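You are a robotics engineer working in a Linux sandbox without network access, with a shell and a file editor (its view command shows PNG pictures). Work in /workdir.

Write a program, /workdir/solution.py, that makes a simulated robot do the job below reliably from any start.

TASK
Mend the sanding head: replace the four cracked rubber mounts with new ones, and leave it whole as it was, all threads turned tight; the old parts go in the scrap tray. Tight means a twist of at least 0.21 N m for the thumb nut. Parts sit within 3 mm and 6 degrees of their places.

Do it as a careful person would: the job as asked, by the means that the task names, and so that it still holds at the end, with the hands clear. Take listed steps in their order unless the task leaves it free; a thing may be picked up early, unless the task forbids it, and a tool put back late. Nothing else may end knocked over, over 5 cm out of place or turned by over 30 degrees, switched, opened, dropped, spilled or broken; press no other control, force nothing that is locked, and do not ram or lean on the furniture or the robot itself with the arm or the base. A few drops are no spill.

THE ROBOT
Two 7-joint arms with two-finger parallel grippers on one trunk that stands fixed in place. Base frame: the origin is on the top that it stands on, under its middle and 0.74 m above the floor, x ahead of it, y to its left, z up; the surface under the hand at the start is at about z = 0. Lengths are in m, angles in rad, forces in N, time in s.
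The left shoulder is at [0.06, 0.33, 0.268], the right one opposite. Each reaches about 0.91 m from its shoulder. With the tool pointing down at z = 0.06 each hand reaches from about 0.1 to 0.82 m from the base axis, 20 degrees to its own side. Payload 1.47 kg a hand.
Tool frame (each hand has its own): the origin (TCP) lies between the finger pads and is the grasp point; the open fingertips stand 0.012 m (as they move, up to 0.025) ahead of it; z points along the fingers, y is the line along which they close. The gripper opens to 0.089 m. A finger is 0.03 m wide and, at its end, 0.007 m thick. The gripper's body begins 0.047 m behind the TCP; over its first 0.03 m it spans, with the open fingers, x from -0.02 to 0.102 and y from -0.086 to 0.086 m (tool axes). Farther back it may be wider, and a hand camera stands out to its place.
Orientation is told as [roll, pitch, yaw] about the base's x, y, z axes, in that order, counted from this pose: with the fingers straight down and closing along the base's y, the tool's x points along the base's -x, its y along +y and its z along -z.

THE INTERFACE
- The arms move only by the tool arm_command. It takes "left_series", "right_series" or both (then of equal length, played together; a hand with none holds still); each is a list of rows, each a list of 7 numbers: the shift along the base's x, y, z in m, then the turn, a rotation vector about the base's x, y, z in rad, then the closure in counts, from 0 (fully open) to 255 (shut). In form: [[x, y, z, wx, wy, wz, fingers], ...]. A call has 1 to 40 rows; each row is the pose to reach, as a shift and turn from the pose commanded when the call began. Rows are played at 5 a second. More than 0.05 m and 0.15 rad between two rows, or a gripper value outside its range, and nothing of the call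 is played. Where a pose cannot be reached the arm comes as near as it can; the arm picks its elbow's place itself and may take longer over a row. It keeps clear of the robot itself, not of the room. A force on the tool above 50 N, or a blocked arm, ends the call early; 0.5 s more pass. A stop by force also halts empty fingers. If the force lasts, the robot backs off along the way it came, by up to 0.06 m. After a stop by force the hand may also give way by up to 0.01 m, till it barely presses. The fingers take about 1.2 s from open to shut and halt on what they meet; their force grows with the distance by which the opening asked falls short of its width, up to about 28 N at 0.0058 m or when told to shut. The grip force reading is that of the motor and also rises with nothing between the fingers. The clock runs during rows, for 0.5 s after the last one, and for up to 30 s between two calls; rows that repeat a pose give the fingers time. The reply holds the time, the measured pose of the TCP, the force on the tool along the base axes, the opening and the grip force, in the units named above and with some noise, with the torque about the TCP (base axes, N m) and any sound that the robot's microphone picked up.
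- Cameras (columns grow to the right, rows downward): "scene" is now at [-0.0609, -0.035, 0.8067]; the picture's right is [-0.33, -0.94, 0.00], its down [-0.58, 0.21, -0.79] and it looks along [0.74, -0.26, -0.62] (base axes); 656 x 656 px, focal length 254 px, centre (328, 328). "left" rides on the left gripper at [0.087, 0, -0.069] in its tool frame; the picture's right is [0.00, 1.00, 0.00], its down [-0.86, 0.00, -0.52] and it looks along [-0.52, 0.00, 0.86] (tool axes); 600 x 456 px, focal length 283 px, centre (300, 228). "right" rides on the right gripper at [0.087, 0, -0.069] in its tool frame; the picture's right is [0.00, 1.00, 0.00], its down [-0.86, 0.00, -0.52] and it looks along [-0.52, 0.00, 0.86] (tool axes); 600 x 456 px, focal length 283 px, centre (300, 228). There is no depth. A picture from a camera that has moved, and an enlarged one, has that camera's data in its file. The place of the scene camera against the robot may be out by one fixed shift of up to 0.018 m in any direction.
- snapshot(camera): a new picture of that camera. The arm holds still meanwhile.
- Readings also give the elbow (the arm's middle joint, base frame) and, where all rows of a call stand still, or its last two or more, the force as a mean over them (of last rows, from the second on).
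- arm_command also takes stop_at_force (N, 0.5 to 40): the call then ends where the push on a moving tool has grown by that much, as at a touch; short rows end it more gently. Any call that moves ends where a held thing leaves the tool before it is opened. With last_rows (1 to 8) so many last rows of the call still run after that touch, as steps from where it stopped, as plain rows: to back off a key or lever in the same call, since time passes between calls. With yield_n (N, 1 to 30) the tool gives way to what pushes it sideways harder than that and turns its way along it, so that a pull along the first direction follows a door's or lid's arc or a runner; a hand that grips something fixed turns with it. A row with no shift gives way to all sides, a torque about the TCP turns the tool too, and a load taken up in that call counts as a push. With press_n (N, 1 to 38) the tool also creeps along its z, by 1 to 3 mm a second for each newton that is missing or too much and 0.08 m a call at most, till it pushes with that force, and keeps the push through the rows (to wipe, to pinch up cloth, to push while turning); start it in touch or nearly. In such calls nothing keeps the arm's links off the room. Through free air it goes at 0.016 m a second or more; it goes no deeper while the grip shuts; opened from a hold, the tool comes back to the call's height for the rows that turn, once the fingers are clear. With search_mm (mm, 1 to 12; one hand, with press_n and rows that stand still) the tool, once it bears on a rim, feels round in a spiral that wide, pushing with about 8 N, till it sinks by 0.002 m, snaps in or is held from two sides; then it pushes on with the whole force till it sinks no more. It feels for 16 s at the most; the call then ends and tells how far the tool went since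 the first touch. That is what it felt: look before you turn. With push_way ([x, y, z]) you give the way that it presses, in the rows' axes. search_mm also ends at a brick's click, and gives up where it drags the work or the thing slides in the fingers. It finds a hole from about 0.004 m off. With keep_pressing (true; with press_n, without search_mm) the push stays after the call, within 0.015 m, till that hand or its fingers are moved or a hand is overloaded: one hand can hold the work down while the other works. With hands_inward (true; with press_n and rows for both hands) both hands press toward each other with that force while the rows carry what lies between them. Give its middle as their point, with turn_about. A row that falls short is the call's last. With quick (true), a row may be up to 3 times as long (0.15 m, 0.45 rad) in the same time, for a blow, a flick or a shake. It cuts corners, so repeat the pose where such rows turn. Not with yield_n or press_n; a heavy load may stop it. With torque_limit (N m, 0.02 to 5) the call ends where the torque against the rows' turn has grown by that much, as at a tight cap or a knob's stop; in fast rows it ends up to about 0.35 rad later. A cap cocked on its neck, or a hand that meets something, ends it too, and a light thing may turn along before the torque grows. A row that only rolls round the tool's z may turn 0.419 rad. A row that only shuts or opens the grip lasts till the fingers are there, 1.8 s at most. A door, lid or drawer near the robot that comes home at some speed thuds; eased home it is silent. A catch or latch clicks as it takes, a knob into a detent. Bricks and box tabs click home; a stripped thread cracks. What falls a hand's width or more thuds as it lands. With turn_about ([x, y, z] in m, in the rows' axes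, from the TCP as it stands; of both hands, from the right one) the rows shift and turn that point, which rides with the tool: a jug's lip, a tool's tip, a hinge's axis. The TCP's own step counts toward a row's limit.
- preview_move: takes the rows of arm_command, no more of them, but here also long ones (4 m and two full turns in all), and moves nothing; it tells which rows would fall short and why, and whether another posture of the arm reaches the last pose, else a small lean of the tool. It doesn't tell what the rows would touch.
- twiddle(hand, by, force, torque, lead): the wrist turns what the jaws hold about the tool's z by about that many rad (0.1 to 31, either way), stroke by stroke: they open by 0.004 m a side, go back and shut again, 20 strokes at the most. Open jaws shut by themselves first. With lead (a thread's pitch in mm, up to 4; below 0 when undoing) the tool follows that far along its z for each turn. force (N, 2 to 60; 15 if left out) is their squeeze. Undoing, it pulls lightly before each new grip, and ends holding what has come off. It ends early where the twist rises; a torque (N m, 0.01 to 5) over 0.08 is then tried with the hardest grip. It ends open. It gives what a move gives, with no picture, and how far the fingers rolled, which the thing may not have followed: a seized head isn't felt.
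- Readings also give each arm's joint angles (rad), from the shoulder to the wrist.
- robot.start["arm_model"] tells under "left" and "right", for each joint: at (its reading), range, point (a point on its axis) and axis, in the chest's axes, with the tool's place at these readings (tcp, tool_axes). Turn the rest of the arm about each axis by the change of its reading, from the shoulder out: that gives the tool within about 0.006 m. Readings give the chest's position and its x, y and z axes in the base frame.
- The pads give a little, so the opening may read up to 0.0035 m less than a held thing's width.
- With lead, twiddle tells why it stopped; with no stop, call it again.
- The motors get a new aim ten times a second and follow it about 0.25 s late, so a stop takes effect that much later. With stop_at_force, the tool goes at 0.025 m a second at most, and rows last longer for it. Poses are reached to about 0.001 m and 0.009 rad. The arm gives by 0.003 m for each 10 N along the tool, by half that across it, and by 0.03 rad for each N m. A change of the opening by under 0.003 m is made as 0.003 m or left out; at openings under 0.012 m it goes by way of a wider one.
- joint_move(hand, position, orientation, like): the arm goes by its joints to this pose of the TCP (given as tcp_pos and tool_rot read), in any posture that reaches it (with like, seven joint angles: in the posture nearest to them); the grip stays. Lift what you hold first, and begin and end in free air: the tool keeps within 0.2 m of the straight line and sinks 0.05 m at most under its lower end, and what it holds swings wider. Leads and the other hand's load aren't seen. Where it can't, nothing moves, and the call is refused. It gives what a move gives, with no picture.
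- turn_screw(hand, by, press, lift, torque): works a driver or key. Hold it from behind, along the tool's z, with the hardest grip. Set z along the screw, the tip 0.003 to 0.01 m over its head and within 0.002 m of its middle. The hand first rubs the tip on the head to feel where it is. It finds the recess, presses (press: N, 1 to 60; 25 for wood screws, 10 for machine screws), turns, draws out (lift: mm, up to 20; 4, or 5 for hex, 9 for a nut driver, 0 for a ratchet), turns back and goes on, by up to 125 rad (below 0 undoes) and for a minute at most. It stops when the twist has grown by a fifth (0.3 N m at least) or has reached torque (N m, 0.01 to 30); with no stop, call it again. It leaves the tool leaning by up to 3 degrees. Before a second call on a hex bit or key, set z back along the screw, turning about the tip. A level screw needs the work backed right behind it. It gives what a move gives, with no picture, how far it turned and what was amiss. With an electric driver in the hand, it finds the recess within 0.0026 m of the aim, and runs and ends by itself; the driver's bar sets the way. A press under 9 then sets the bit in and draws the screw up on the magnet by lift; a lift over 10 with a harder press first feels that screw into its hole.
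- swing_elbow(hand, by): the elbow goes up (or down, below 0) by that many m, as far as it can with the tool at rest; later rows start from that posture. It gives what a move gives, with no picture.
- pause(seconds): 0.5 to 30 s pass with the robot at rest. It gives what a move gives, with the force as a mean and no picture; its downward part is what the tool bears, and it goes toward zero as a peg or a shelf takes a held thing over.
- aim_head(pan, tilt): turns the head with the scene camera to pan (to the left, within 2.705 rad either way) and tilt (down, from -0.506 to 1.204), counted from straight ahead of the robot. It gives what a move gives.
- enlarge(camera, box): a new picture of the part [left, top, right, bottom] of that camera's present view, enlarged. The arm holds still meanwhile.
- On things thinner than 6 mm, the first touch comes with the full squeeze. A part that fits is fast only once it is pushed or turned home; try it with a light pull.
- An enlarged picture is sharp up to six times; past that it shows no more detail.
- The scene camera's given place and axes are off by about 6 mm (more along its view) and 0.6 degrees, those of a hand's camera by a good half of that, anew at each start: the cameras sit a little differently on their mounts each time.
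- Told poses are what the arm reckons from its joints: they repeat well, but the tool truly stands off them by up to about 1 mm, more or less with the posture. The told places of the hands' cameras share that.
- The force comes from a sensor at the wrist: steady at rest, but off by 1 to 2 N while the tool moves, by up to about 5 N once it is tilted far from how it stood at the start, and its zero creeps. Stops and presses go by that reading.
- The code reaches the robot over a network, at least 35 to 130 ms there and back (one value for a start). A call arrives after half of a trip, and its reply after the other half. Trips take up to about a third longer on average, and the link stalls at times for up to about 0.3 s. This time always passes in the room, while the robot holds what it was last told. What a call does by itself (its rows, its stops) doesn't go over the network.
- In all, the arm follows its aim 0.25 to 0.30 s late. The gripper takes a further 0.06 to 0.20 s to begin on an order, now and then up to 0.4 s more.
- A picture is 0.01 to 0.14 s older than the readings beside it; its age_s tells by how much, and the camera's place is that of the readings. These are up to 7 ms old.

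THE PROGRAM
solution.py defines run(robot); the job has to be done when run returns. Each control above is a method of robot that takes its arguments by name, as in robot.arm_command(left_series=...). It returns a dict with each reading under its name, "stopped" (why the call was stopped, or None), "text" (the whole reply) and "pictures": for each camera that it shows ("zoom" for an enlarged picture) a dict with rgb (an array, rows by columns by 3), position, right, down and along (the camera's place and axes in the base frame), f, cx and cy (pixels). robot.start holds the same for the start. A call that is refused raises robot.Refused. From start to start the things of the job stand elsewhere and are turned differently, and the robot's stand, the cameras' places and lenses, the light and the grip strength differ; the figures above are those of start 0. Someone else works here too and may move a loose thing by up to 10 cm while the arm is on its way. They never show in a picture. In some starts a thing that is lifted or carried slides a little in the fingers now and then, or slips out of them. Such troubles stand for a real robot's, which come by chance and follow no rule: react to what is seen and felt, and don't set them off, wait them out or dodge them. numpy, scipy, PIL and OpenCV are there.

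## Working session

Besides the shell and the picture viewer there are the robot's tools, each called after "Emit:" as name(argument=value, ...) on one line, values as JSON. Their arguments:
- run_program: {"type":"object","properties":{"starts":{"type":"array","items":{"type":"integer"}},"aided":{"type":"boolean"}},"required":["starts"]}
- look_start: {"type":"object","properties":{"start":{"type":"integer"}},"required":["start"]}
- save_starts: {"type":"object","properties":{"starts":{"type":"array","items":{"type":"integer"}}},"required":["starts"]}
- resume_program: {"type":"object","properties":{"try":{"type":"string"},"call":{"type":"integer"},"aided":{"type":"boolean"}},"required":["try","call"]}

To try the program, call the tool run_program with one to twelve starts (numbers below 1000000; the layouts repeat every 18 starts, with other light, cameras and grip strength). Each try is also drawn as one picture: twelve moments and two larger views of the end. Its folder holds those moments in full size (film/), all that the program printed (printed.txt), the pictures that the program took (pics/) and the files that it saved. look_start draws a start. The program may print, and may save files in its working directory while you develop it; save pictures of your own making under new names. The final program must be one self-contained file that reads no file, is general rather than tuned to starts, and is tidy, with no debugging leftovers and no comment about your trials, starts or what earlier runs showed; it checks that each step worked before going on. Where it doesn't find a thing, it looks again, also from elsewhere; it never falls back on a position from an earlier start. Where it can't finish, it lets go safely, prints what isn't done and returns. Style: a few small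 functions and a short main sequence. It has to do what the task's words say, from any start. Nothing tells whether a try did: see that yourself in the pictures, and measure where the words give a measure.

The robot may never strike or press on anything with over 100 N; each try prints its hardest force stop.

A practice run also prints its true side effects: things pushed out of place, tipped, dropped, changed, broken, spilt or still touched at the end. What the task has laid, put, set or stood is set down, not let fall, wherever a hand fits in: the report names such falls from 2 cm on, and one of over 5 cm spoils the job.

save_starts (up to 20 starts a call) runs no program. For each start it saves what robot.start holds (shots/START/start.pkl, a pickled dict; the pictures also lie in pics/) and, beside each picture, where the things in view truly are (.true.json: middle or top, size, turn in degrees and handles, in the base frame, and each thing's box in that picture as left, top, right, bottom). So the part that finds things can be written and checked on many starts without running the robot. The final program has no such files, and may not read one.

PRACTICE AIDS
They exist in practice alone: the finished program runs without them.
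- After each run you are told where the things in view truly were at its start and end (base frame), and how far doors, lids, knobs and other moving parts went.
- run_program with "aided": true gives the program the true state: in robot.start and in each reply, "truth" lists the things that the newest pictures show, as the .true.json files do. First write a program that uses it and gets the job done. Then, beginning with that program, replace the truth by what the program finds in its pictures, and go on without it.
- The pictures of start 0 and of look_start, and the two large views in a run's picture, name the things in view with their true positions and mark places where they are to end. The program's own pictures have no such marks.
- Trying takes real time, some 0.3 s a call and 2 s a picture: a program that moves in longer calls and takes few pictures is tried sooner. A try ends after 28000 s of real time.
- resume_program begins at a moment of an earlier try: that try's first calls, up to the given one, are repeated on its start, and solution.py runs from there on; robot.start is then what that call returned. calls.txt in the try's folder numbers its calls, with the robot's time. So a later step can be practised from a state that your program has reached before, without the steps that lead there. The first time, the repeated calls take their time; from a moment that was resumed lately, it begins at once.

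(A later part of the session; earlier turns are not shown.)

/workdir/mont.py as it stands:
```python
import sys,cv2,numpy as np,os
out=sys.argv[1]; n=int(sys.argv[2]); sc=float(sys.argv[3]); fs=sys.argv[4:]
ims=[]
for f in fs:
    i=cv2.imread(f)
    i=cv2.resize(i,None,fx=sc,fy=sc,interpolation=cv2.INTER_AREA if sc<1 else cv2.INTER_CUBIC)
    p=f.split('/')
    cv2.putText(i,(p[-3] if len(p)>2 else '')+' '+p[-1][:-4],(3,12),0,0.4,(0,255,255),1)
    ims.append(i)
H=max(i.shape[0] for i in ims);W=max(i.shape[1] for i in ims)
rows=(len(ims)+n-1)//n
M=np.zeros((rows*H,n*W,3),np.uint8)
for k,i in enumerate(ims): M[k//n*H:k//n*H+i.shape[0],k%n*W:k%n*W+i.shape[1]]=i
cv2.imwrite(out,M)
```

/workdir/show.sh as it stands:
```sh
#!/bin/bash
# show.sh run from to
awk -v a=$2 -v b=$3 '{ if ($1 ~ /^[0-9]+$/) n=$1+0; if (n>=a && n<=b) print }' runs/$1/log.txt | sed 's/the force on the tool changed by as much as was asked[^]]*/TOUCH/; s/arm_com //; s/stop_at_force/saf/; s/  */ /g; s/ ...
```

```bash
cd /workdir; python3 ev.py 017 7 | cut -c1-150
```

```text
== 017_start18 END calls 53 real 78 t=70.3 searches 0 homes 0 err mean 0.8
    48 [set_down pad] w=0.058 right hand out of reach, approached as far as the arm can: row 8 (row 8: the arm would meet the other arm; sho
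    49 [set_down pad] w=0.058 right hand out of reach, approached as far as the arm can: row 1 (row 1: the arm would meet the other arm; sho
    49 RAISE Unfinished the arm is blocked or out of reach in set_down
    49 PRINT Stopped: the arm is blocked or out of reach. Not done: take apart, scrap old mounts, fit new mounts, put together
    50 [set_down pad] w=0.058 right hand out of reach, approached as far as the arm can: row 1 (row 1: the arm would meet the other arm; sho
    51 [set_down pad] w=0.058 right hand out of reach, approached as far as the arm can: row 1 (row 1: the arm would meet the other arm; sho
== 017_start19 END calls 409 real 1104 t=1028.5 searches 2 homes 7 err mean 0.9
    36 spot tray score 0.89 share 0.48 err [-3.5 -2.5] yaw 0.0 tilt 0 moved 24.8
    342 RAISE Lost the pad is not in the fingers in pick
    343 SEARCH pad
    356 FOUND pad [0.3137 0.1021 0.034 ] err [-0.3  0.1] yaw -0.0 tilt 0
    365 RAISE Lost the pad is not in the fingers in pick
    366 SEARCH pad
== 017_start20 END calls 385 real 1043 t=951.2 searches 3 homes 7 err mean 0.8
    70 [pick washer] w=0.042 the left forearm leant on something, up to 24 N; stopped (left hand): the arm was blocked; the commanded pose is now the 
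    71 [pick washer] w=0.042 the left forearm leant on something, up to 15 N
    347 RAISE Lost the pad is not in the fingers in pick
    348 SEARCH pad
    361 NOSPOT pad score 0.96 share 0.14 err [-3.1  2.7] yaw -3.4 tilt 15 moved 0.8
    367 NOSPOT pad score 0.92 share 0.17 err [-3.3  3. ] yaw -3.1 tilt 15 moved 0.7
== 017_start21 END calls 73 real 113 t=107.8 searches 0 homes 0 err mean 2.5
    37 spot tray score 0.89 share 0.48 err [-5.   2.5] yaw -0.1 tilt 0 moved 24.7
    50 [set_down pad] w=0.0004 stopped in row 11 (left hand): the held thing left the tool; the commanded pose is now the measured one
    50 RAISE Lost the pad is not in the fingers in set_down
    51 SEARCH pad
    61 NOSPOT pad score 0.71 share 0.03 err [-7.8 -7.3] yaw -3.7 tilt 50 moved 4.4
    71 RAISE Unfinished the pad was not found in search
== 017_start22 END calls 56 real 83 t=75.1 searches 0 homes 0 err mean 2.2
    35 spot tray score 0.90 share 0.48 err [-3.4 -2.5] yaw -0.2 tilt 0 moved 40.5
    51 [set_down pad] w=0.0581 right hand out of reach, approached as far as the arm can: row 8 (row 8: the arm would meet the other arm; sho
    52 [set_down pad] w=0.0581 right hand out of reach, approached as far as the arm can: row 1 (row 1: the arm would meet the other arm; sho
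    52 RAISE Unfinished the arm is blocked or out of reach in set_down
    52 PRINT Stopped: the arm is blocked or out of reach. Not done: take apart, scrap old mounts, fit new mounts, put together
    53 [set_down pad] w=0.0581 right hand out of reach, approached as far as the arm can: row 1 (row 1: the arm would meet the other arm; sho
== 017_start24 END calls 467 real 1162 t=1097.1 searches 4 homes 7 err mean 1.3
    25 REFUSED joint_move it found no way there; nothing moved
    351 RAISE Lost the pad is not in the fingers in pick
    352 SEARCH pad
    365 FOUND pad [0.3143 0.1035 0.034 ] err [ 0.3 -0.5] yaw 0.2 tilt 0
    374 RAISE Lost the pad is not in the fingers in pick
    375 SEARCH pad
== 017_start25 END calls 404 real 1050 t=981.0 searches 1 homes 7 err mean 0.8
    35 spot tray score 0.96 share 1.00 err [-0.2 -1. ] yaw -0.3 tilt 0 moved 30.9
    338 RAISE Lost the pad is not in the fingers in pick
    339 SEARCH pad
    351 FOUND pad [0.3142 0.1685 0.034 ] err [-0.8 -0.5] yaw -0.0 tilt 0
    360 RAISE Lost the pad is not in the fingers in pick
    361 SEARCH pad
== 017_start26 END calls 396 real 1008 t=953.7 searches 0 homes 7 err mean 0.8
    34 spot tray score 0.94 share 1.00 err [-0.2 -0.3] yaw -0.1 tilt 0 moved 26.8
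    343 RAISE Lost the pad is not in the fingers in pick
    344 SEARCH pad
    356 spot pad score 0.89 share 0.65 err [2.6 2.6] yaw 0.1 tilt 15 moved 1.9
    356 FOUND pad [ 0.3086 -0.1364  0.034 ] err [2.6 2.6] yaw 0.1 tilt 15
    359 spot pad score 0.94 share 0.66 err [2.5 3. ] yaw 0.1 tilt 15 moved 0.4
== 017_start28 END calls 416 real 1169 t=1060.2 searches 3 homes 7 err mean 0.8
    350 RAISE Lost the pad is not in the fingers in pick
    351 SEARCH pad
    363 spot pad score 0.93 share 1.00 err [ 0.7 -0.6] yaw -0.3 tilt 0 moved 4.6
    363 FOUND pad [0.3157 0.1654 0.034 ] err [ 0.7 -0.6] yaw -0.3 tilt 0
    372 RAISE Lost the pad is not in the fingers in pick
    373 SEARCH pad
== 017_start31 END calls 55 real 88 t=82.5 searches 0 homes 0 err mean 0.6
    35 spot tray score 0.95 share 1.00 err [0.1 0.9] yaw -0.2 tilt 0 moved 28.2
    50 [set_down pad] w=0.0581 right hand out of reach, approached as far as the arm can: row 8 (row 8: the arm would meet the other arm; sho
    51 [set_down pad] w=0.0581 right hand out of reach, approached as far as the arm can: row 1 (row 1: the arm would meet the other arm; sho
    51 RAISE Unfinished the arm is blocked or out of reach in set_down
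    51 PRINT Stopped: the arm is blocked or out of reach. Not done: take apart, scrap old mounts, fit new mounts, put together
    52 [set_down pad] w=0.0581 right hand out of reach, approached as far as the arm can: row 1 (row 1: the arm would meet the other arm; sho
== 017_start33 END calls 69 real 109 t=101.2 searches 0 homes 0 err mean 0.6
    37 spot tray score 0.94 share 1.00 err [ 0.  -0.1] yaw 0.1 tilt 0 moved 25.7
    49 [set_down pad] w=0.0451 stopped in row 13 (left hand): the held thing left the tool; the commanded pose is now the measured one
    49 RAISE Lost the pad is not in the fingers in set_down
    50 SEARCH pad
    67 RAISE Unfinished the pad was not found in search
    67 PRINT Stopped: the pad was not found. Not done: take apart, scrap old mounts, fit new mounts, put together
== 017_start35 END calls 407 real 1080 t=993.6 searches 2 homes 7 err mean 0.8
    36 spot tray score 0.96 share 0.99 err [0.5 0.3] yaw -0.2 tilt 0 moved 28.6
    343 RAISE Lost the pad is not in the fingers in pick
    344 SEARCH pad
    355 NOSPOT pad score 0.95 share 0.15 err [-2.4 -1.2] yaw 0.2 tilt 15 moved 6.9
    361 NOSPOT pad score 0.94 share 0.16 err [-2.3 -1.3] yaw -2.8 tilt 15 moved 2.7
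    372 spot pad score 0.87 share 0.31 err [-2.3 -1.6] yaw -2.0 tilt 15 moved 7.6
```

```bash
cd /workdir; ./show.sh 017_start19 334 343 190; echo; ./show.sh 017_start33 43 50 220 | tail -9; echo; ./show.sh 017_start20 60 73 210 | grep -v "^ T"; R=runs/017_start; python3 mont.py /tmp/m.png 4 0.7 $(ls ${R}19/pics/*zoom.png | head -1) $(ls ${R}21/pics/*.png | tail -n 9 | head -3) $(ls ${R}33/pics/*.png | tail -n 6 | head -4)
```

```text
 334 t=922.5 p=[0.2735 0.1424 0.1899] r=[-0.005 0.004 2.36 ] F=[ 0.4 0.5 -0.6] w=0.0 q=[-0.28 -0.98 0.85 2.66 0.7 1.32 -0.69] 
 335 pause t=923.6 p=[0.274 0.1427 0.19 ] r=[-0.001 0.005 2.363] F=[0.4 0.1 0. ] w=0.0 q=[-0.28 -0.98 0.85 2.66 0.7 1.32 -0.69] 
 336 enlarge
spot pad score 0.93 share 1.00 err [-1.3 -0. ] yaw -0.1 tilt 0 moved 0.9
 337 t=926.8 p=[0.3136 0.1018 0.1897] r=[ 0.002 0.005 -2.353] F=[0.1 0.3 0. ] w=0.0 q=[-0.67 -1.14 1.1 2.46 0.95 1.51 0.72] 
 338 t=928.6 p=[0.3137 0.1022 0.1904] r=[ 0. -0.002 -2.353] F=[0.3 0. 0. ] w=0.0721 q=[-0.68 -1.13 1.1 2.45 0.94 1.51 0.71] 
 339 t=930.0 p=[0.3138 0.1025 0.0692] r=[-0.003 -0.003 -2.353] F=[ 0.4 0.5 -0.3] w=0.0721 q=[-0.73 -1.14 1.46 2.58 1.25 1.27 0.64] 
 340 t=933.2 p=[0.3138 0.1022 0.0324] r=[-0.002 -0.002 -2.353] F=[ 0.1 0.3 -0.3] w=0.0721 q=[-0.78 -1.14 1.59 2.59 1.35 1.2 0.61] {'saf': 6} 
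 341 t=934.8 p=[0.3139 0.1022 0.0329] r=[-0.002 -0.002 -2.353] F=[0.3 0.6 0.4] w=0.0488 q=[-0.78 -1.14 1.59 2.59 1.35 1.2 0.61] 
 T sanding p [0.314, 0.102, 0.017] y45.0 t1
 342 t=936.2 p=[0.3138 0.1024 0.0441] r=[-0.002 -0.002 -2.353] F=[ 0.5 0.3 -0.9] w=0.0491 q=[-0.76 -1.15 1.55 2.59 1.32 1.23 0.62] 
 T sanding p [0.314, 0.102, 0.028] y45.0 t1
RAISE Lost the pad is not in the fingers in pick
 343 t=937.6 p=[0.3138 0.1019 0.0443] r=[-0.002 -0.002 -2.353] F=[0.4 0.4 0. ] w=0.0724 q=[-0.76 -1.15 1.55 2.59 1.32 1.23 0.62] 
 T sanding p [0.314, 0.102, 0.017] y45.0 t0
SEARCH pad

 48 t=70.9 p=[0.4837 0.4349 0.1905] r=[-0.004 0.002 -2.355] F=[-0.2 -0.2 -0.5] w=0.058 q=[-1.67 -0.34 1.34 2.21 0.38 1.04 0.25] 
 T sanding p [0.484, 0.435, 0.176] y45.0 t0
set_down pad
 49 t=74.3 p=[0.2726 0.0593 0.1901] r=[ 0.002 -0.004 2.354] F=[ 0. -0.6 0.6] w=0.0451 q=[-0.33 -0.85 1.05 2.47 0.75 1.28 -0.52] ['the held thing left the tool; the commanded pose is now the measured one']
 T sanding p [0.304, 0.141, 0.029] y-3.0 t160
RAISE Lost the pad is not in the fingers in set_down
 50 t=75.7 p=[0.2729 0.0594 0.1898] r=[ 0. -0.004 2.354] F=[ 0. -0.2 0.1] w=0.0725 q=[-0.33 -0.85 1.05 2.47 0.75 1.28 -0.52] 
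 T sanding p [0.303, 0.139, 0.017] y-4.0 t180
SEARCH pad

 60 t=283.0 p=[0.4842 0.4341 0.1603] r=[ 0.009 0.003 -0.195] F=[-0.5 0.1 -1.3] w=0.028 q=[-0.38 -0.02 0.14 2.27 -0.01 0.89 2.71] 
 61 t=284.4 p=[0.4841 0.4347 0.1727] r=[-0.004 0.002 -0.195] F=[-0.1 0.5 -1.7] w=0.028 q=[-0.38 -0.04 0.14 2.25 0.01 0.93 2.7 ] 
 62 t=285.2 p=[0.4843 0.4346 0.1904] r=[-0.004 0.002 -0.195] F=[-0.3 0.4 -1. ] w=0.028 q=[-0.38 -0.06 0.13 2.22 0.01 0.98 2.69] 
set_down nut
 63 t=289.0 p=[0.4215 0.5696 0.1897] r=[ 0.002 -0.002 -2.36 ] F=[-0.6 0.3 -1.4] w=0.028 q=[-0.44 -0.07 -0.15 2.24 -0.01 0.98 0.2 ] 
 64 t=290.4 p=[0.4217 0.5697 0.0666] r=[ 0.002 0. -2.36 ] F=[-0.6 0.2 -1.2] w=0.028 q=[-0.43 0.16 -0.15 2.37 0.04 0.61 0.16] 
 65 t=294.1 p=[0.4222 0.5692 0.0281] r=[ 0.002 0. -2.36 ] F=[-0.4 0.2 -0.2] w=0.028 q=[-0.44 0.26 -0.14 2.38 0.08 0.5 0.14] {'saf': 4} ["TOUCH]
release nut dz 1.6
 66 t=295.2 p=[0.4222 0.5692 0.028 ] r=[ 0.002 0. -2.36 ] F=[-0.4 0.4 -0.6] w=0.042 q=[-0.44 0.26 -0.14 2.38 0.08 0.5 0.14] 
 67 t=296.2 p=[0.4219 0.5689 0.0583] r=[ 0.002 0.002 -2.36 ] F=[-0.5 0.2 -1.2] w=0.042 q=[-0.43 0.18 -0.15 2.38 0.05 0.58 0.16] 
pick washer
 68 t=297.6 p=[0.4215 0.5692 0.19 ] r=[ 0.002 0.002 -2.36 ] F=[-0.4 0.4 -0.7] w=0.042 q=[-0.42 -0.08 -0.17 2.24 -0.01 0.97 0.21] 
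 69 t=298.6 p=[0.4211 0.5696 0.2299] r=[ 0.002 0.002 -2.36 ] F=[-0.8 0.6 -0.6] w=0.042 q=[-0.42 -0.12 -0.16 2.17 -0.02 1.09 0.21] 
 70 joint_m t=300.2 p=[0.4211 0.5653 0.266 ] r=[ 0.063 0.058 -2.36 ] F=[-0.4 0.5 -0.7] w=0.042 q=[-0.89 -0.21 0.26 2.16 0.12 1.12 0.1 ] ['the left forearm leant on something, up to 24 N', 'stopped (left hand): 
 71 t=301.8 p=[0.4845 0.4352 0.1903] r=[-0.002 0.002 -2.36 ] F=[-0.6 0.3 -1. ] w=0.042 q=[-0.73 -0.07 0.48 2.23 0.04 0.98 0.51] ['the left forearm leant on something, up to 15 N']
 72 t=302.8 p=[0.4843 0.4352 0.1903] r=[-0.002 0.002 -2.36 ] F=[-0.6 0.4 -0.8] w=0.038 q=[-0.73 -0.07 0.48 2.23 0.04 0.98 0.51] 
 73 t=303.8 p=[0.4847 0.4352 0.1557] r=[-0.002 0.002 -2.36 ] F=[-0.5 0.5 -0.5] w=0.038 q=[-0.72 -0.02 0.48 2.28 0. 0.88 0.53] 
```

View /tmp/m.png

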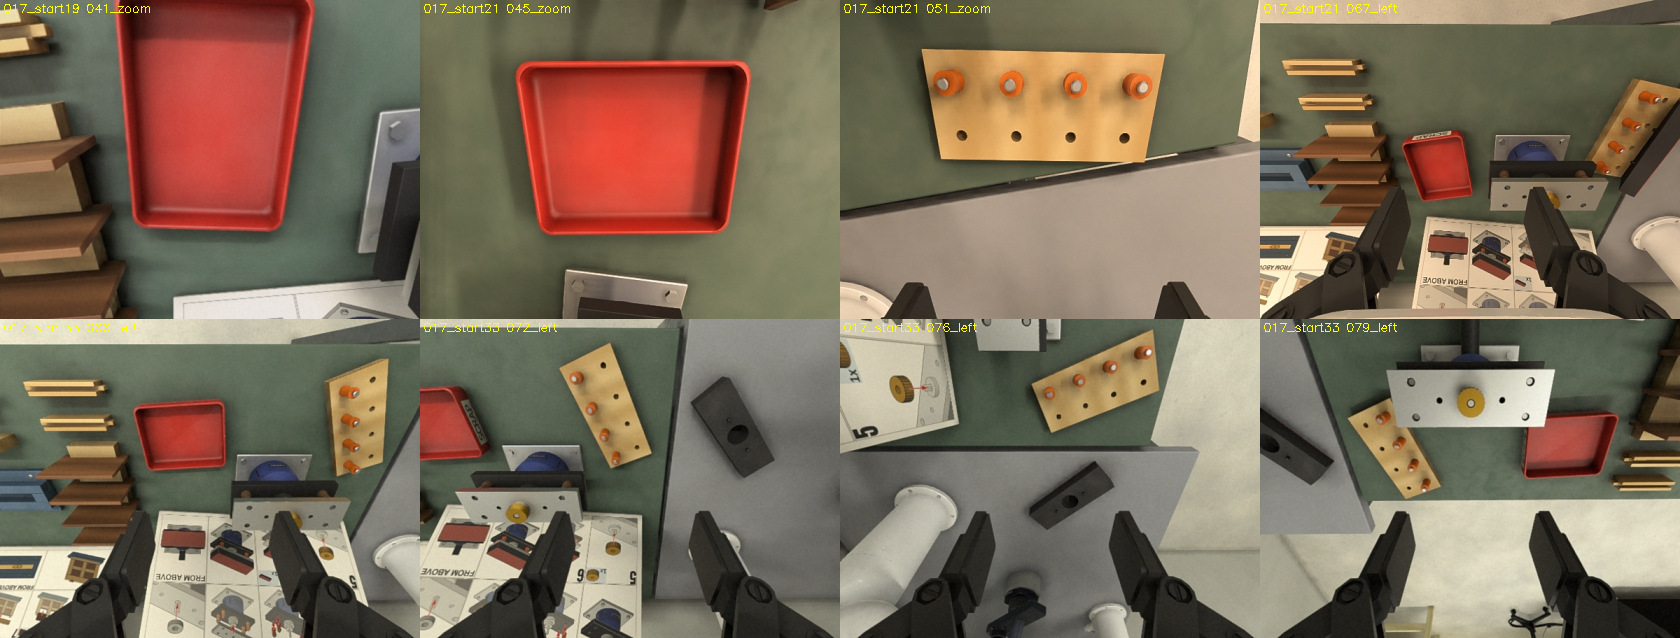

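```bash
cd /workdir; wc dev/main.py; sed -n 1,420p dev/main.py
```

```text
  684  3768 33149 dev/main.py
"""Replaces the four rubber mounts of a sanding head, working with one arm and its hand camera.

Places on the bench are told in the frame of the head: u along the pad and away from the robot, v to its left.
The yaw of a hand is the direction in which its camera looks; the fingers close across it.
"""
from collections import namedtuple
from contextlib import suppress

import cv2
import numpy as np
from scipy.optimize import least_squares
from scipy.spatial.transform import Rotation

# Ranges of hue in degrees, and of saturation, and the least brightness as a share of the green bench's
COLOURS = dict(red=(-12, 6.2, 0.35, 1, 0.25), salmon=(5.2, 15, 0.3, 0.56, 0.7), rubber=(14, 29.5, 0.28, 1, 0.3),
               wood=(29.5, 52, 0.25, 0.6, 0.6), brass=(35, 54, 0.58, 1, 0.4), green=(90, 165, 0.07, 0.3, 0.35),
               grey=(-60, 300, 0, 0.07, 0.65), slate=(175, 290, 0, 0.2, 0.65))
BENCH_GREEN = np.array([0.878, 1, 0.896])

# grip: height of the tool point over the top face; seat: height of that face in the whole head
Kind = namedtuple('Kind', 'name colour length width height grip seat')
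PAD = Kind('pad', 'salmon', 0.174, 0.058, 0.034, -0.002, 0.141)
NUT = Kind('nut', 'brass', 0.028, 0.028, 0.012, 0.0145, 0.132)
WASHER = Kind('washer', 'grey slate', 0.024, 0.024, 0.006, 0.0203, 0.120)
PLATE = Kind('plate', 'grey slate', 0.170, 0.058, 0.010, 0.0125, 0.114)
OLD = Kind('old mount', 'rubber', 0.016, 0.016, 0.030, 0.005, 0.104)
NEW = Kind('new mount', 'rubber', 0.016, 0.016, 0.030, 0.005, 0.104)
TRAY = Kind('tray', 'red', 0.140, 0.110, 0.030, 0, None)
BLOCK = Kind('block', 'wood', 0.176, 0.080, 0.016, 0, None)
MOUNT_HOLES = [(0.062, 0.018), (-0.062, 0.018), (0.062, -0.018), (-0.062, -0.018)]
SCRAP_SPOTS = [(0.03, 0.02), (0.03, -0.02), (-0.03, 0.02), (-0.03, -0.02)]
CARRIER_TOP, SPINDLE_TOP, STUD, TRAY_FLOOR = 0.080, 0.131, 0.006, 0.004
THREAD_PITCH, NUT_TWIST = 1.25, 0.3

BENCH_VIEWS = [(0.12, -0.12, 0.5), (-0.16, -0.1, 0.5), (-0.18, -0.04, 1)]  # u, v, yaw in half turns
TRAVEL_Z, FINGERTIP, NEAR = 0.19, 0.025, 0.43
UP, FLAT = np.array([0, 0, 1.0]), np.array([1.0, 1.0, 0])


class Unfinished(Exception):
    pass


class Lost(Unfinished):
    pass


def turned(points, yaw):
    cos, sin = np.cos(yaw), np.sin(yaw)
    return np.asarray(points) @ [[cos, sin, 0], [-sin, cos, 0], [0, 0, 1]]


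def wrapped(angle, period=2 * np.pi):
    return (angle + period / 2) % period - period / 2


def apart(a, b):
    return np.linalg.norm((a - b)[..., :2], axis=-1)


def lattice(half_x, half_y, step):
    xs, ys = (np.linspace(-half, half, 2 * int(round(half / step)) + 1) for half in (half_x, half_y))
    return np.stack(np.meshgrid(xs, ys, [0.0], indexing='ij'), -1)[:, :, 0]


class Thing:
    """A part or a place for one, told by the middle of its top face."""

    def __init__(self, kind, top, yaw=0.0, loose=True):
        self.kind, self.top, self.yaw, self.loose = kind, np.array(top, float), yaw, loose
        self.round = kind.length == kind.width

    def point(self, local):
        return self.top + turned(local, self.yaw)

    def local(self, points):
        return turned(points - self.top, -self.yaw)

    def covers(self, points, margin=0.0):
        return (abs(self.local(points)[..., :2]) < np.array([self.kind.length, self.kind.width]) / 2 + margin).all(-1)

    def move_to(self, place):
        self.top, self.yaw, self.loose = place.top.copy(), place.yaw, place.loose


# ---------------------------------------------------------------- seeing

def smoothed(picture):
    return cv2.GaussianBlur(picture['rgb'].astype('f4'), (0, 0), 1.0) + 4


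def white_balance(picture):
    """The gains that give the bench its true green; None if it is out of view."""
    rgb = smoothed(picture)
    red, blue = np.log(rgb[..., 0] / rgb[..., 1]), np.log(rgb[..., 2] / rgb[..., 1])
    bench = rgb[(red + blue < -0.18) & (abs(red - blue) < 0.4) & (rgb[..., 1] > 35)]
    return BENCH_GREEN / np.median(bench / bench[:, 1:2], 0) / np.median(bench[:, 1]) if len(bench) > 1500 else None


def camera_frame(picture):
    return np.array([picture[key] for key in ('position', 'right', 'down', 'along')])


class View:
    """A picture as hue, saturation and brightness, with the place and axes of its camera."""

    def __init__(self, picture, gains, frame, fix=np.zeros(6)):
        self.f, self.centre, self.frame = picture['f'], np.array([picture['cx'], picture['cy']]) - 0.5, frame
        self.hsv = cv2.cvtColor((smoothed(picture) * gains).astype('f4'), cv2.COLOR_RGB2HSV)
        self.hsv[..., 0] = (self.hsv[..., 0] + 60) % 360 - 60
        self.visible = np.ones(self.hsv.shape[:2], 'u1')
        self.correct(fix)

    def correct(self, fix):
        self.origin = self.frame[0] + fix[:3] @ self.frame[1:]
        self.axes = Rotation.from_rotvec(fix[3:]).as_matrix() @ self.frame[1:]

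    def pixel(self, points):
        rays = (points - self.origin) @ self.axes.T
        return rays[..., :2] / np.maximum(rays[..., 2:], 1e-3) * self.f + self.centre

    def place(self, pixels, z):
        rays = np.c_[(pixels - self.centre) / self.f, np.ones(len(pixels))] @ self.axes
        return self.origin + rays * (z - self.origin[2]) / rays[:, 2:]

    def sample(self, image, points):
        return cv2.remap(image.astype('f4'), self.pixel(points).astype('f4'), None, cv2.INTER_LINEAR)

    def shows(self, colour, points):
        masks = [cv2.inRange(self.hsv, (hue, dull, dark), (last_hue, vivid, 99))
                 for hue, last_hue, dull, vivid, dark in map(COLOURS.get, colour.split())]
        return self.sample(np.any(masks, 0) * self.visible, points)

    def hide(self, thing):
        outline = thing.point(rim(thing)[0] + 0.005 * rim(thing)[1])
        pixels = self.pixel(np.vstack([outline, outline - thing.kind.height * UP]))
        cv2.fillConvexPoly(self.visible, cv2.convexHull(np.clip(pixels, -5000, 5000).astype('i4')), 0)


def rim(thing):
    """Points on the edge of the top face and their outward normals, in the thing's own frame."""
    half = np.array([thing.kind.length, thing.kind.width, 0]) / 2
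    if thing.round:
        normals = np.array([turned([1, 0, 0], angle) for angle in np.radians(np.arange(0, 360, 7.5))])
        return normals * half, normals
    normals = np.repeat([[1, 0, 0], [0, 1, 0], [-1, 0, 0], [0, -1, 0]], 24, 0)
    return (normals + turned(normals, np.pi / 2) * np.tile(np.linspace(-0.85, 0.85, 24), 4)[:, None]) * half, normals


def stencil(kind, yaw, step):
    border = kind.width / 6
    half = step * np.ceil((np.hypot(kind.length, kind.width) / 2 + border) / step)
    x, y, _ = np.moveaxis(abs(turned(lattice(half, half, step), -yaw)), -1, 0)
    beyond = np.hypot(x, y) - kind.width / 2 if kind.length == kind.width else \
        np.maximum(x - kind.length / 2, y - kind.width / 2)
    inside, around = beyond < 0, (beyond >= 0) & (beyond < border)
    return (inside / inside.sum() - around / around.sum()).astype('f4')


def match(views, thing, reach, allowed=lambda points: True):
    """The best likeness of the thing within reach of its place, and how like it is, up to 1."""
    kind, step = thing.kind, thing.kind.width / 14
    points = thing.top + lattice(reach + kind.length * 0.7, reach + kind.length * 0.7, step)
    mask = np.max([view.shows(kind.colour, points) for view in views], 0)
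    near = (apart(points, thing.top) <= reach) & allowed(points)
    yaws = thing.yaw + np.radians([0] if thing.round else np.arange(-90, 90, 5))
    scores = np.array([cv2.filter2D(mask, -1, stencil(kind, yaw, step)) * near for yaw in yaws])
    turn, i, j = np.unravel_index(scores.argmax(), scores.shape)
    return Thing(kind, points[i, j], yaws[turn]), scores.max()


def edges(view, thing, reach):
    points, normals = rim(thing)
    lines = thing.point(points[:, None] + normals[:, None] * np.linspace(-reach, reach, 31)[:, None])
    inside = view.shows(thing.kind.colour, lines)
    seen = view.sample(view.visible, lines).min(1) > 0.99
    good = seen & (inside[:, :4].mean(1) > 0.9) & (inside[:, -4:].mean(1) < 0.1)
    offsets = (inside.sum(1, keepdims=True) - 15.5) / 15 * reach
    return view.pixel(thing.point(points + normals * offsets))[good], points[good], normals[good]


def fit(views, thing, reaches, fix=None):
    """Moves the thing onto its edges in the views, and with fix the camera too. Tells the share that agrees."""
    def misfit(x):
        trial = Thing(thing.kind, [x[0], x[1], thing.top[2]], x[2])
        for view in views if fix is not None else []:
            view.correct(x[4:])
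        gaps = [((trial.local(view.place(pixels, trial.top[2])) - points) * normals).sum(1) - x[3]
                for view, (pixels, points, normals) in zip(views, found)]
        return np.concatenate(gaps + [x[3:4], 0.05 * (x[:3] - [*thing.top[:2], thing.yaw]) * [1, 1, 0.1]])

    x = np.r_[thing.top[:2], thing.yaw, 0, [] if fix is None else fix]
    for reach in reaches:
        found = [edges(view, thing, reach) for view in views]
        x = least_squares(misfit, x, loss='soft_l1', f_scale=2e-4, max_nfev=100).x
        thing.top[:2], thing.yaw = x[:2], x[2]
    if fix is not None:
        fix[:] = x[4:]
    return (abs(misfit(x)[:-4]) < 7e-4).sum() / len(views) / len(rim(thing)[0])


# ---------------------------------------------------------------- moving

class Hand:
    def __init__(self, robot, side):
        self.robot, self.side, self.mirror = robot, side, 1 if side == 'left' else -1
        self.shoulder = np.array([0.06, 0.33 * self.mirror, 0])
        self.closure, self.held, self.gains, self.fix = 0.0, None, None, np.zeros(6)
        self.note(robot.start)
        self.lens = robot.start['pictures'][side]
        frame = camera_frame(self.lens)
        frame[0] -= self.position
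        self.camera = Rotation.from_euler('xyz', self.angles).inv().apply(frame)

    def read(self, name):
        return np.array(self.reply[f'{self.side}_{name}'])

    def note(self, reply, trust=1.0):
        """Keeps track of the commanded pose, drawn toward the measured one, and of the thing in the fingers."""
        self.reply = reply
        position, angles = self.read('tcp_pos'), self.read('tool_rot')
        if trust < 1 and not reply['stopped'] and np.linalg.norm(position - self.position) < 0.004:
            self.position = self.position + trust * (position - self.position)
            self.angles = self.angles + trust * wrapped(angles - self.angles)
        else:
            expected = self.bearing(position) + np.pi + self.mirror * self.read('joint angles')[6]
            angles[2] = expected + wrapped(angles[2] - expected)
            self.position, self.angles = position, angles
        if self.held and abs(self.read('width') - self.held.kind.width) > 0.005:
            lost, self.held = self.held, None
            raise Lost(f'the {lost.kind.name} is not in the fingers')
        return reply['text']

    def bearing(self, position):
        return np.arctan2(*(position - self.shoulder)[1::-1])

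    def wrist_turn(self, position, yaw):
        return wrapped(yaw - self.bearing(position) - np.pi)

    def play(self, rows, trust=0.3, **options):
        series = [[*map(float, row), self.closure] for row in rows]
        return self.note(self.robot.arm_command(**{self.side + '_series': series}, **options), trust)

    def go(self, position, yaw=None, step=0.035, **options):
        """A straight move with the fingers down. False if something stopped it."""
        position = np.array(position, float)
        yaw = self.angles[2] if yaw is None else self.bearing(position) + np.pi + self.wrist_turn(position, yaw)
        for _ in range(4):
            shift, turn = position - self.position, [0, 0, yaw] - self.angles
            count = int(max(1, np.ceil(np.linalg.norm(shift) / step), np.ceil(np.linalg.norm(turn) / 0.14)))
            shares = np.arange(1, min(count, 22) + 1)[:, None] / count
            turns = Rotation.from_euler('xyz', self.angles + shares * turn) * Rotation.from_euler('xyz', self.angles).inv()
            self.position, self.angles = self.position + shares[-1] * shift, self.angles + shares[-1] * turn
            self.play(np.c_[shares * shift, turns.as_rotvec()], **options)
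            if shares[-1] == 1 or self.reply['stopped']:
                break
        return not self.reply['stopped']

    def level(self, z, **options):
        return self.go([*self.position[:2], z], **options)

    def feel(self, position, force=4):
        """A slow move that ends at a touch. True if it touched."""
        return not self.go(position, step=0.003, stop_at_force=force)

    def travel(self, position, yaw):
        """Up, across and down, with the elbow tucked in before the hand comes near the shoulder."""
        if self.position[2] < TRAVEL_Z - 0.005:
            self.level(TRAVEL_Z)
        self.tuck_elbow()
        way = np.linspace(self.position, [*position[:2], max(TRAVEL_Z, position[2])], 50)
        near = way[apart(way, self.shoulder) < NEAR]
        if len(near) and apart(self.position, self.shoulder) > NEAR + 0.02:
            self.go(near[0])
            self.tuck_elbow()
        arrived = self.go(way[-1], yaw) and (position[2] >= TRAVEL_Z or self.go(position, yaw))
        if not arrived or apart(self.position, position) > 0.01:
            raise Unfinished('the arm is blocked or out of reach')

    def tuck_elbow(self):
        """An upright elbow would swing back into the wall or a shelf; leaning inward it stays low and clear."""
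        lean = -self.mirror * turned(self.read('elbow') - self.shoulder, -self.bearing(self.position))[1]
        if lean > 0.08 or apart(self.position, self.shoulder) > NEAR + 0.02:
            return
        if lean > 0.01:
            self.note(self.robot.swing_elbow(hand=self.side, by=-0.03))
        elif not self.held and self.position[2] > TRAVEL_Z - 0.005:
            self.level(max(self.position[2], 0.23))
            like = [-np.pi / 2 - self.mirror * self.bearing(self.position), -0.6, 1.4, 2.1, 0.6, 1.2,
                    self.read('joint angles')[6]]
            with suppress(self.robot.Refused):
                self.note(self.robot.joint_move(hand=self.side, position=self.position.tolist(), like=like,
                                                orientation=wrapped(self.angles).tolist()))

    def jaws(self, opening):
        self.closure = float(np.clip(255 * (1 - opening / 0.089), 0, 255))
        self.play(np.zeros((1, 6)), trust=0)

    def press(self, force, **options):
        return self.play(np.zeros((2 if options else 10, 6)), trust=1, press_n=force, **options)

    def twiddle(self, by, **options):
        self.tuck_elbow()
        return self.note(self.robot.twiddle(hand=self.side, by=by, lead=float(np.sign(by)) * THREAD_PITCH, **options))

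    def look(self, point=None, radius=1.0):
        """A view from the hand at rest, enlarged round the point if one is given."""
        self.note(self.robot.pause(seconds=0.5), trust=0)
        frame = Rotation.from_euler('xyz', self.read('tool_rot')).apply(self.camera)
        frame[0] += self.read('tcp_pos')
        if point is None:
            picture = self.robot.snapshot(camera=self.side)['pictures'][self.side]
        else:
            size, ray = np.array(self.lens['rgb'].shape[1::-1]), frame[1:] @ (point - frame[0])
            half = size * np.clip(self.lens['f'] * radius / ray[2] / size[1], 1 / 12, 1 / 2)
            middle = np.clip(size / 2 + self.lens['f'] * ray[:2] / ray[2], half, size - half)
            box = [int(round(edge)) for edge in np.r_[middle - half, middle + half]]
            picture = self.robot.enlarge(camera=self.side, box=box)['pictures']['zoom']
        if self.gains is None:
            self.gains = white_balance(picture)
        return View(picture, 0 if self.gains is None else self.gains, frame, self.fix)


# ---------------------------------------------------------------- finding room

def opening_for(kind):
    return kind.width + 0.014


def hand_boxes(kind):
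    """The open hand as boxes round the tool point: back, front, half width, underside."""
    half = opening_for(kind) / 2
    return [(-0.015, 0.015, half + 0.008, -0.025), (-0.018, 0.018, half + 0.016, -0.015),
            (-0.02, 0.02, half + 0.03, 0.01), (-0.02, 0.02, half + 0.042, 0.025),
            (-0.102, 0.02, 0.05, 0.047), (-0.02, 0.02, 0.086, 0.047), (-0.102, 0.05, 0.06, 0.08)]


def ease(hand, cloud, position, yaw, boxes):
    """How well a pose suits the hand: its gap to the obstacles, up to 0.03 m, less what is awkward for the arm."""
    x, y, z = turned(cloud[cloud[:, 2] > position[2] - FINGERTIP - 0.001] - position, -yaw).T
    gap = min(np.max([back - x, x - front, abs(y) - half, 2 * (under - z)], 0).min(initial=0.03)
              for back, front, half, under in boxes)
    return gap - 0.1 * max(0, 0.3 - apart(position, hand.shoulder)) - (abs(hand.wrist_turn(position, yaw)) > 2.4)


class Bench:
    """What is known of the workplace: the head, the things, and where the green bench and the grey top lie bare."""
    STEP = 0.005

    def __init__(self, head, views, idle_hand):
        self.head, self.idle_hand, self.things = head, idle_hand, []
        self.cells = head.point(lattice(0.55, 0.4, self.STEP)) * FLAT
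        u, v, _ = np.moveaxis(head.local(self.cells), -1, 0)
        self.green, grey = (self.opened(np.max([view.shows(colour, self.cells) for view in views], 0) > 0.9)
                            for colour in ('green', 'slate'))
        hull = cv2.convexHull(cv2.findNonZero(self.green.astype('u1')))
        outline = cv2.fillConvexPoly(np.zeros(u.shape, 'u1'), hull, 1) > 0
        self.grey = grey & (u < u[outline].min()) & (v > v[outline].min()) & (apart(self.cells, 0) > 0.2)
        self.clutter = ~self.green & (outline | (v > 0) & (u > u[outline].min())) & ((abs(u) > 0.1) | (abs(v) > 0.08))

    @staticmethod
    def opened(mask):
        return cv2.morphologyEx(mask.astype('u1'), cv2.MORPH_OPEN, np.ones((3, 3))) > 0

    def at(self, grid, points):
        index = np.round(self.head.local(points)[..., :2] / self.STEP).astype(int) + np.array(grid.shape) // 2
        index = np.clip(index, 0, np.array(grid.shape) - 1)
        return grid[index[..., 0], index[..., 1]]

    def seat(self, kind, u=0.0, v=0.0):
        yaw = self.head.yaw + (np.pi / 2 if kind in (OLD, NEW) else np.pi)
        return Thing(kind, self.head.point([u, v, kind.seat - PAD.seat]), yaw, loose=False)

    def add(self, thing):
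        self.things.append(thing)
        return thing

    def obstacles(self, but=None):
        """Points on the tops of all that the hand must keep off; clutter of unknown shape counts as tall."""
        fixed = [lattice(0.086, 0.038, 0.01) + CARRIER_TOP * UP, lattice(0.055, 0.055, 0.01) + 0.008 * UP,
                 lattice(0.012, 0.03, 0.01) + [0, 0.065, 0.07], SPINDLE_TOP * UP]
        clouds = [self.head.point(points - PAD.seat * UP) for points in fixed]
        clouds += [self.idle_hand + lattice(0.1, 0.1, 0.02), self.cells[::2, ::2][self.clutter[::2, ::2]] + 0.27 * UP]
        clouds += [thing.point(rim(thing)[0] if thing.kind is TRAY else
                               lattice(thing.kind.length / 2, thing.kind.width / 2, 0.008))
                   for thing in self.things if thing is not but]
        return np.vstack([cloud.reshape(-1, 3) for cloud in clouds])

    def parking_place(self, hand, kind):
        """A bare spot with room for the hand, near the head, and for a steel part on the green if it can be."""
        free = ~np.any([thing.covers(self.cells) for thing in self.things if thing.loose], 0)
        margin = self.STEP * np.max([cv2.distanceTransform((bare & free).astype('u1'), cv2.DIST_L2, 3)
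                                     for bare in (self.green, self.grey)], 0)
        reach = apart(self.cells, hand.shoulder)
        spots = self.cells[::3, ::3][((margin > kind.width / 2 + 0.012) & (reach > 0.3) & (reach < 0.68))[::3, ::3]]
        cloud, footprint = self.obstacles(), lattice(kind.length / 2, kind.width / 2, 0.01)
        boxes = hand_boxes(kind) + [(-kind.length / 2, kind.length / 2, kind.width / 2, -0.1)]

        def merit(place):
            edge = self.at(margin, place.point(footprint)).min()
            return -1 if edge < 0.012 else (
                ease(hand, cloud, place.top + kind.grip * UP, place.yaw, boxes) + 0.3 * min(edge, 0.04)
                - 0.04 * apart(place.top, self.head.top) - 0.002 * abs(place.yaw - self.head.yaw - np.pi)
                - 0.01 * ('grey' in kind.colour and self.at(self.grey, place.top)))
        best = max((Thing(kind, spot + kind.height * UP, self.head.yaw + turn * np.pi)
                    for spot in spots for turn in (1, 0.5, 1.5)), key=merit, default=None)
        if best is None or merit(best) < -0.012:
            raise Unfinished(f'there is no room to put the {kind.name} down')
        return best


# ---------------------------------------------------------------- first look

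def guess_head(robot):
    """Where the pad, or failing that the middle of the bench, shows in the first pictures."""
    views = [View(picture, gains, camera_frame(picture)) for picture in robot.start['pictures'].values()
             if (gains := white_balance(picture)) is not None]
    floor = lattice(0.8, 0.8, 0.01)
    green = [floor[(view.shows('green', floor) > 0.9) & (apart(floor, 0) < 0.75)] for view in views]
    if not sum(map(len, green)):
```

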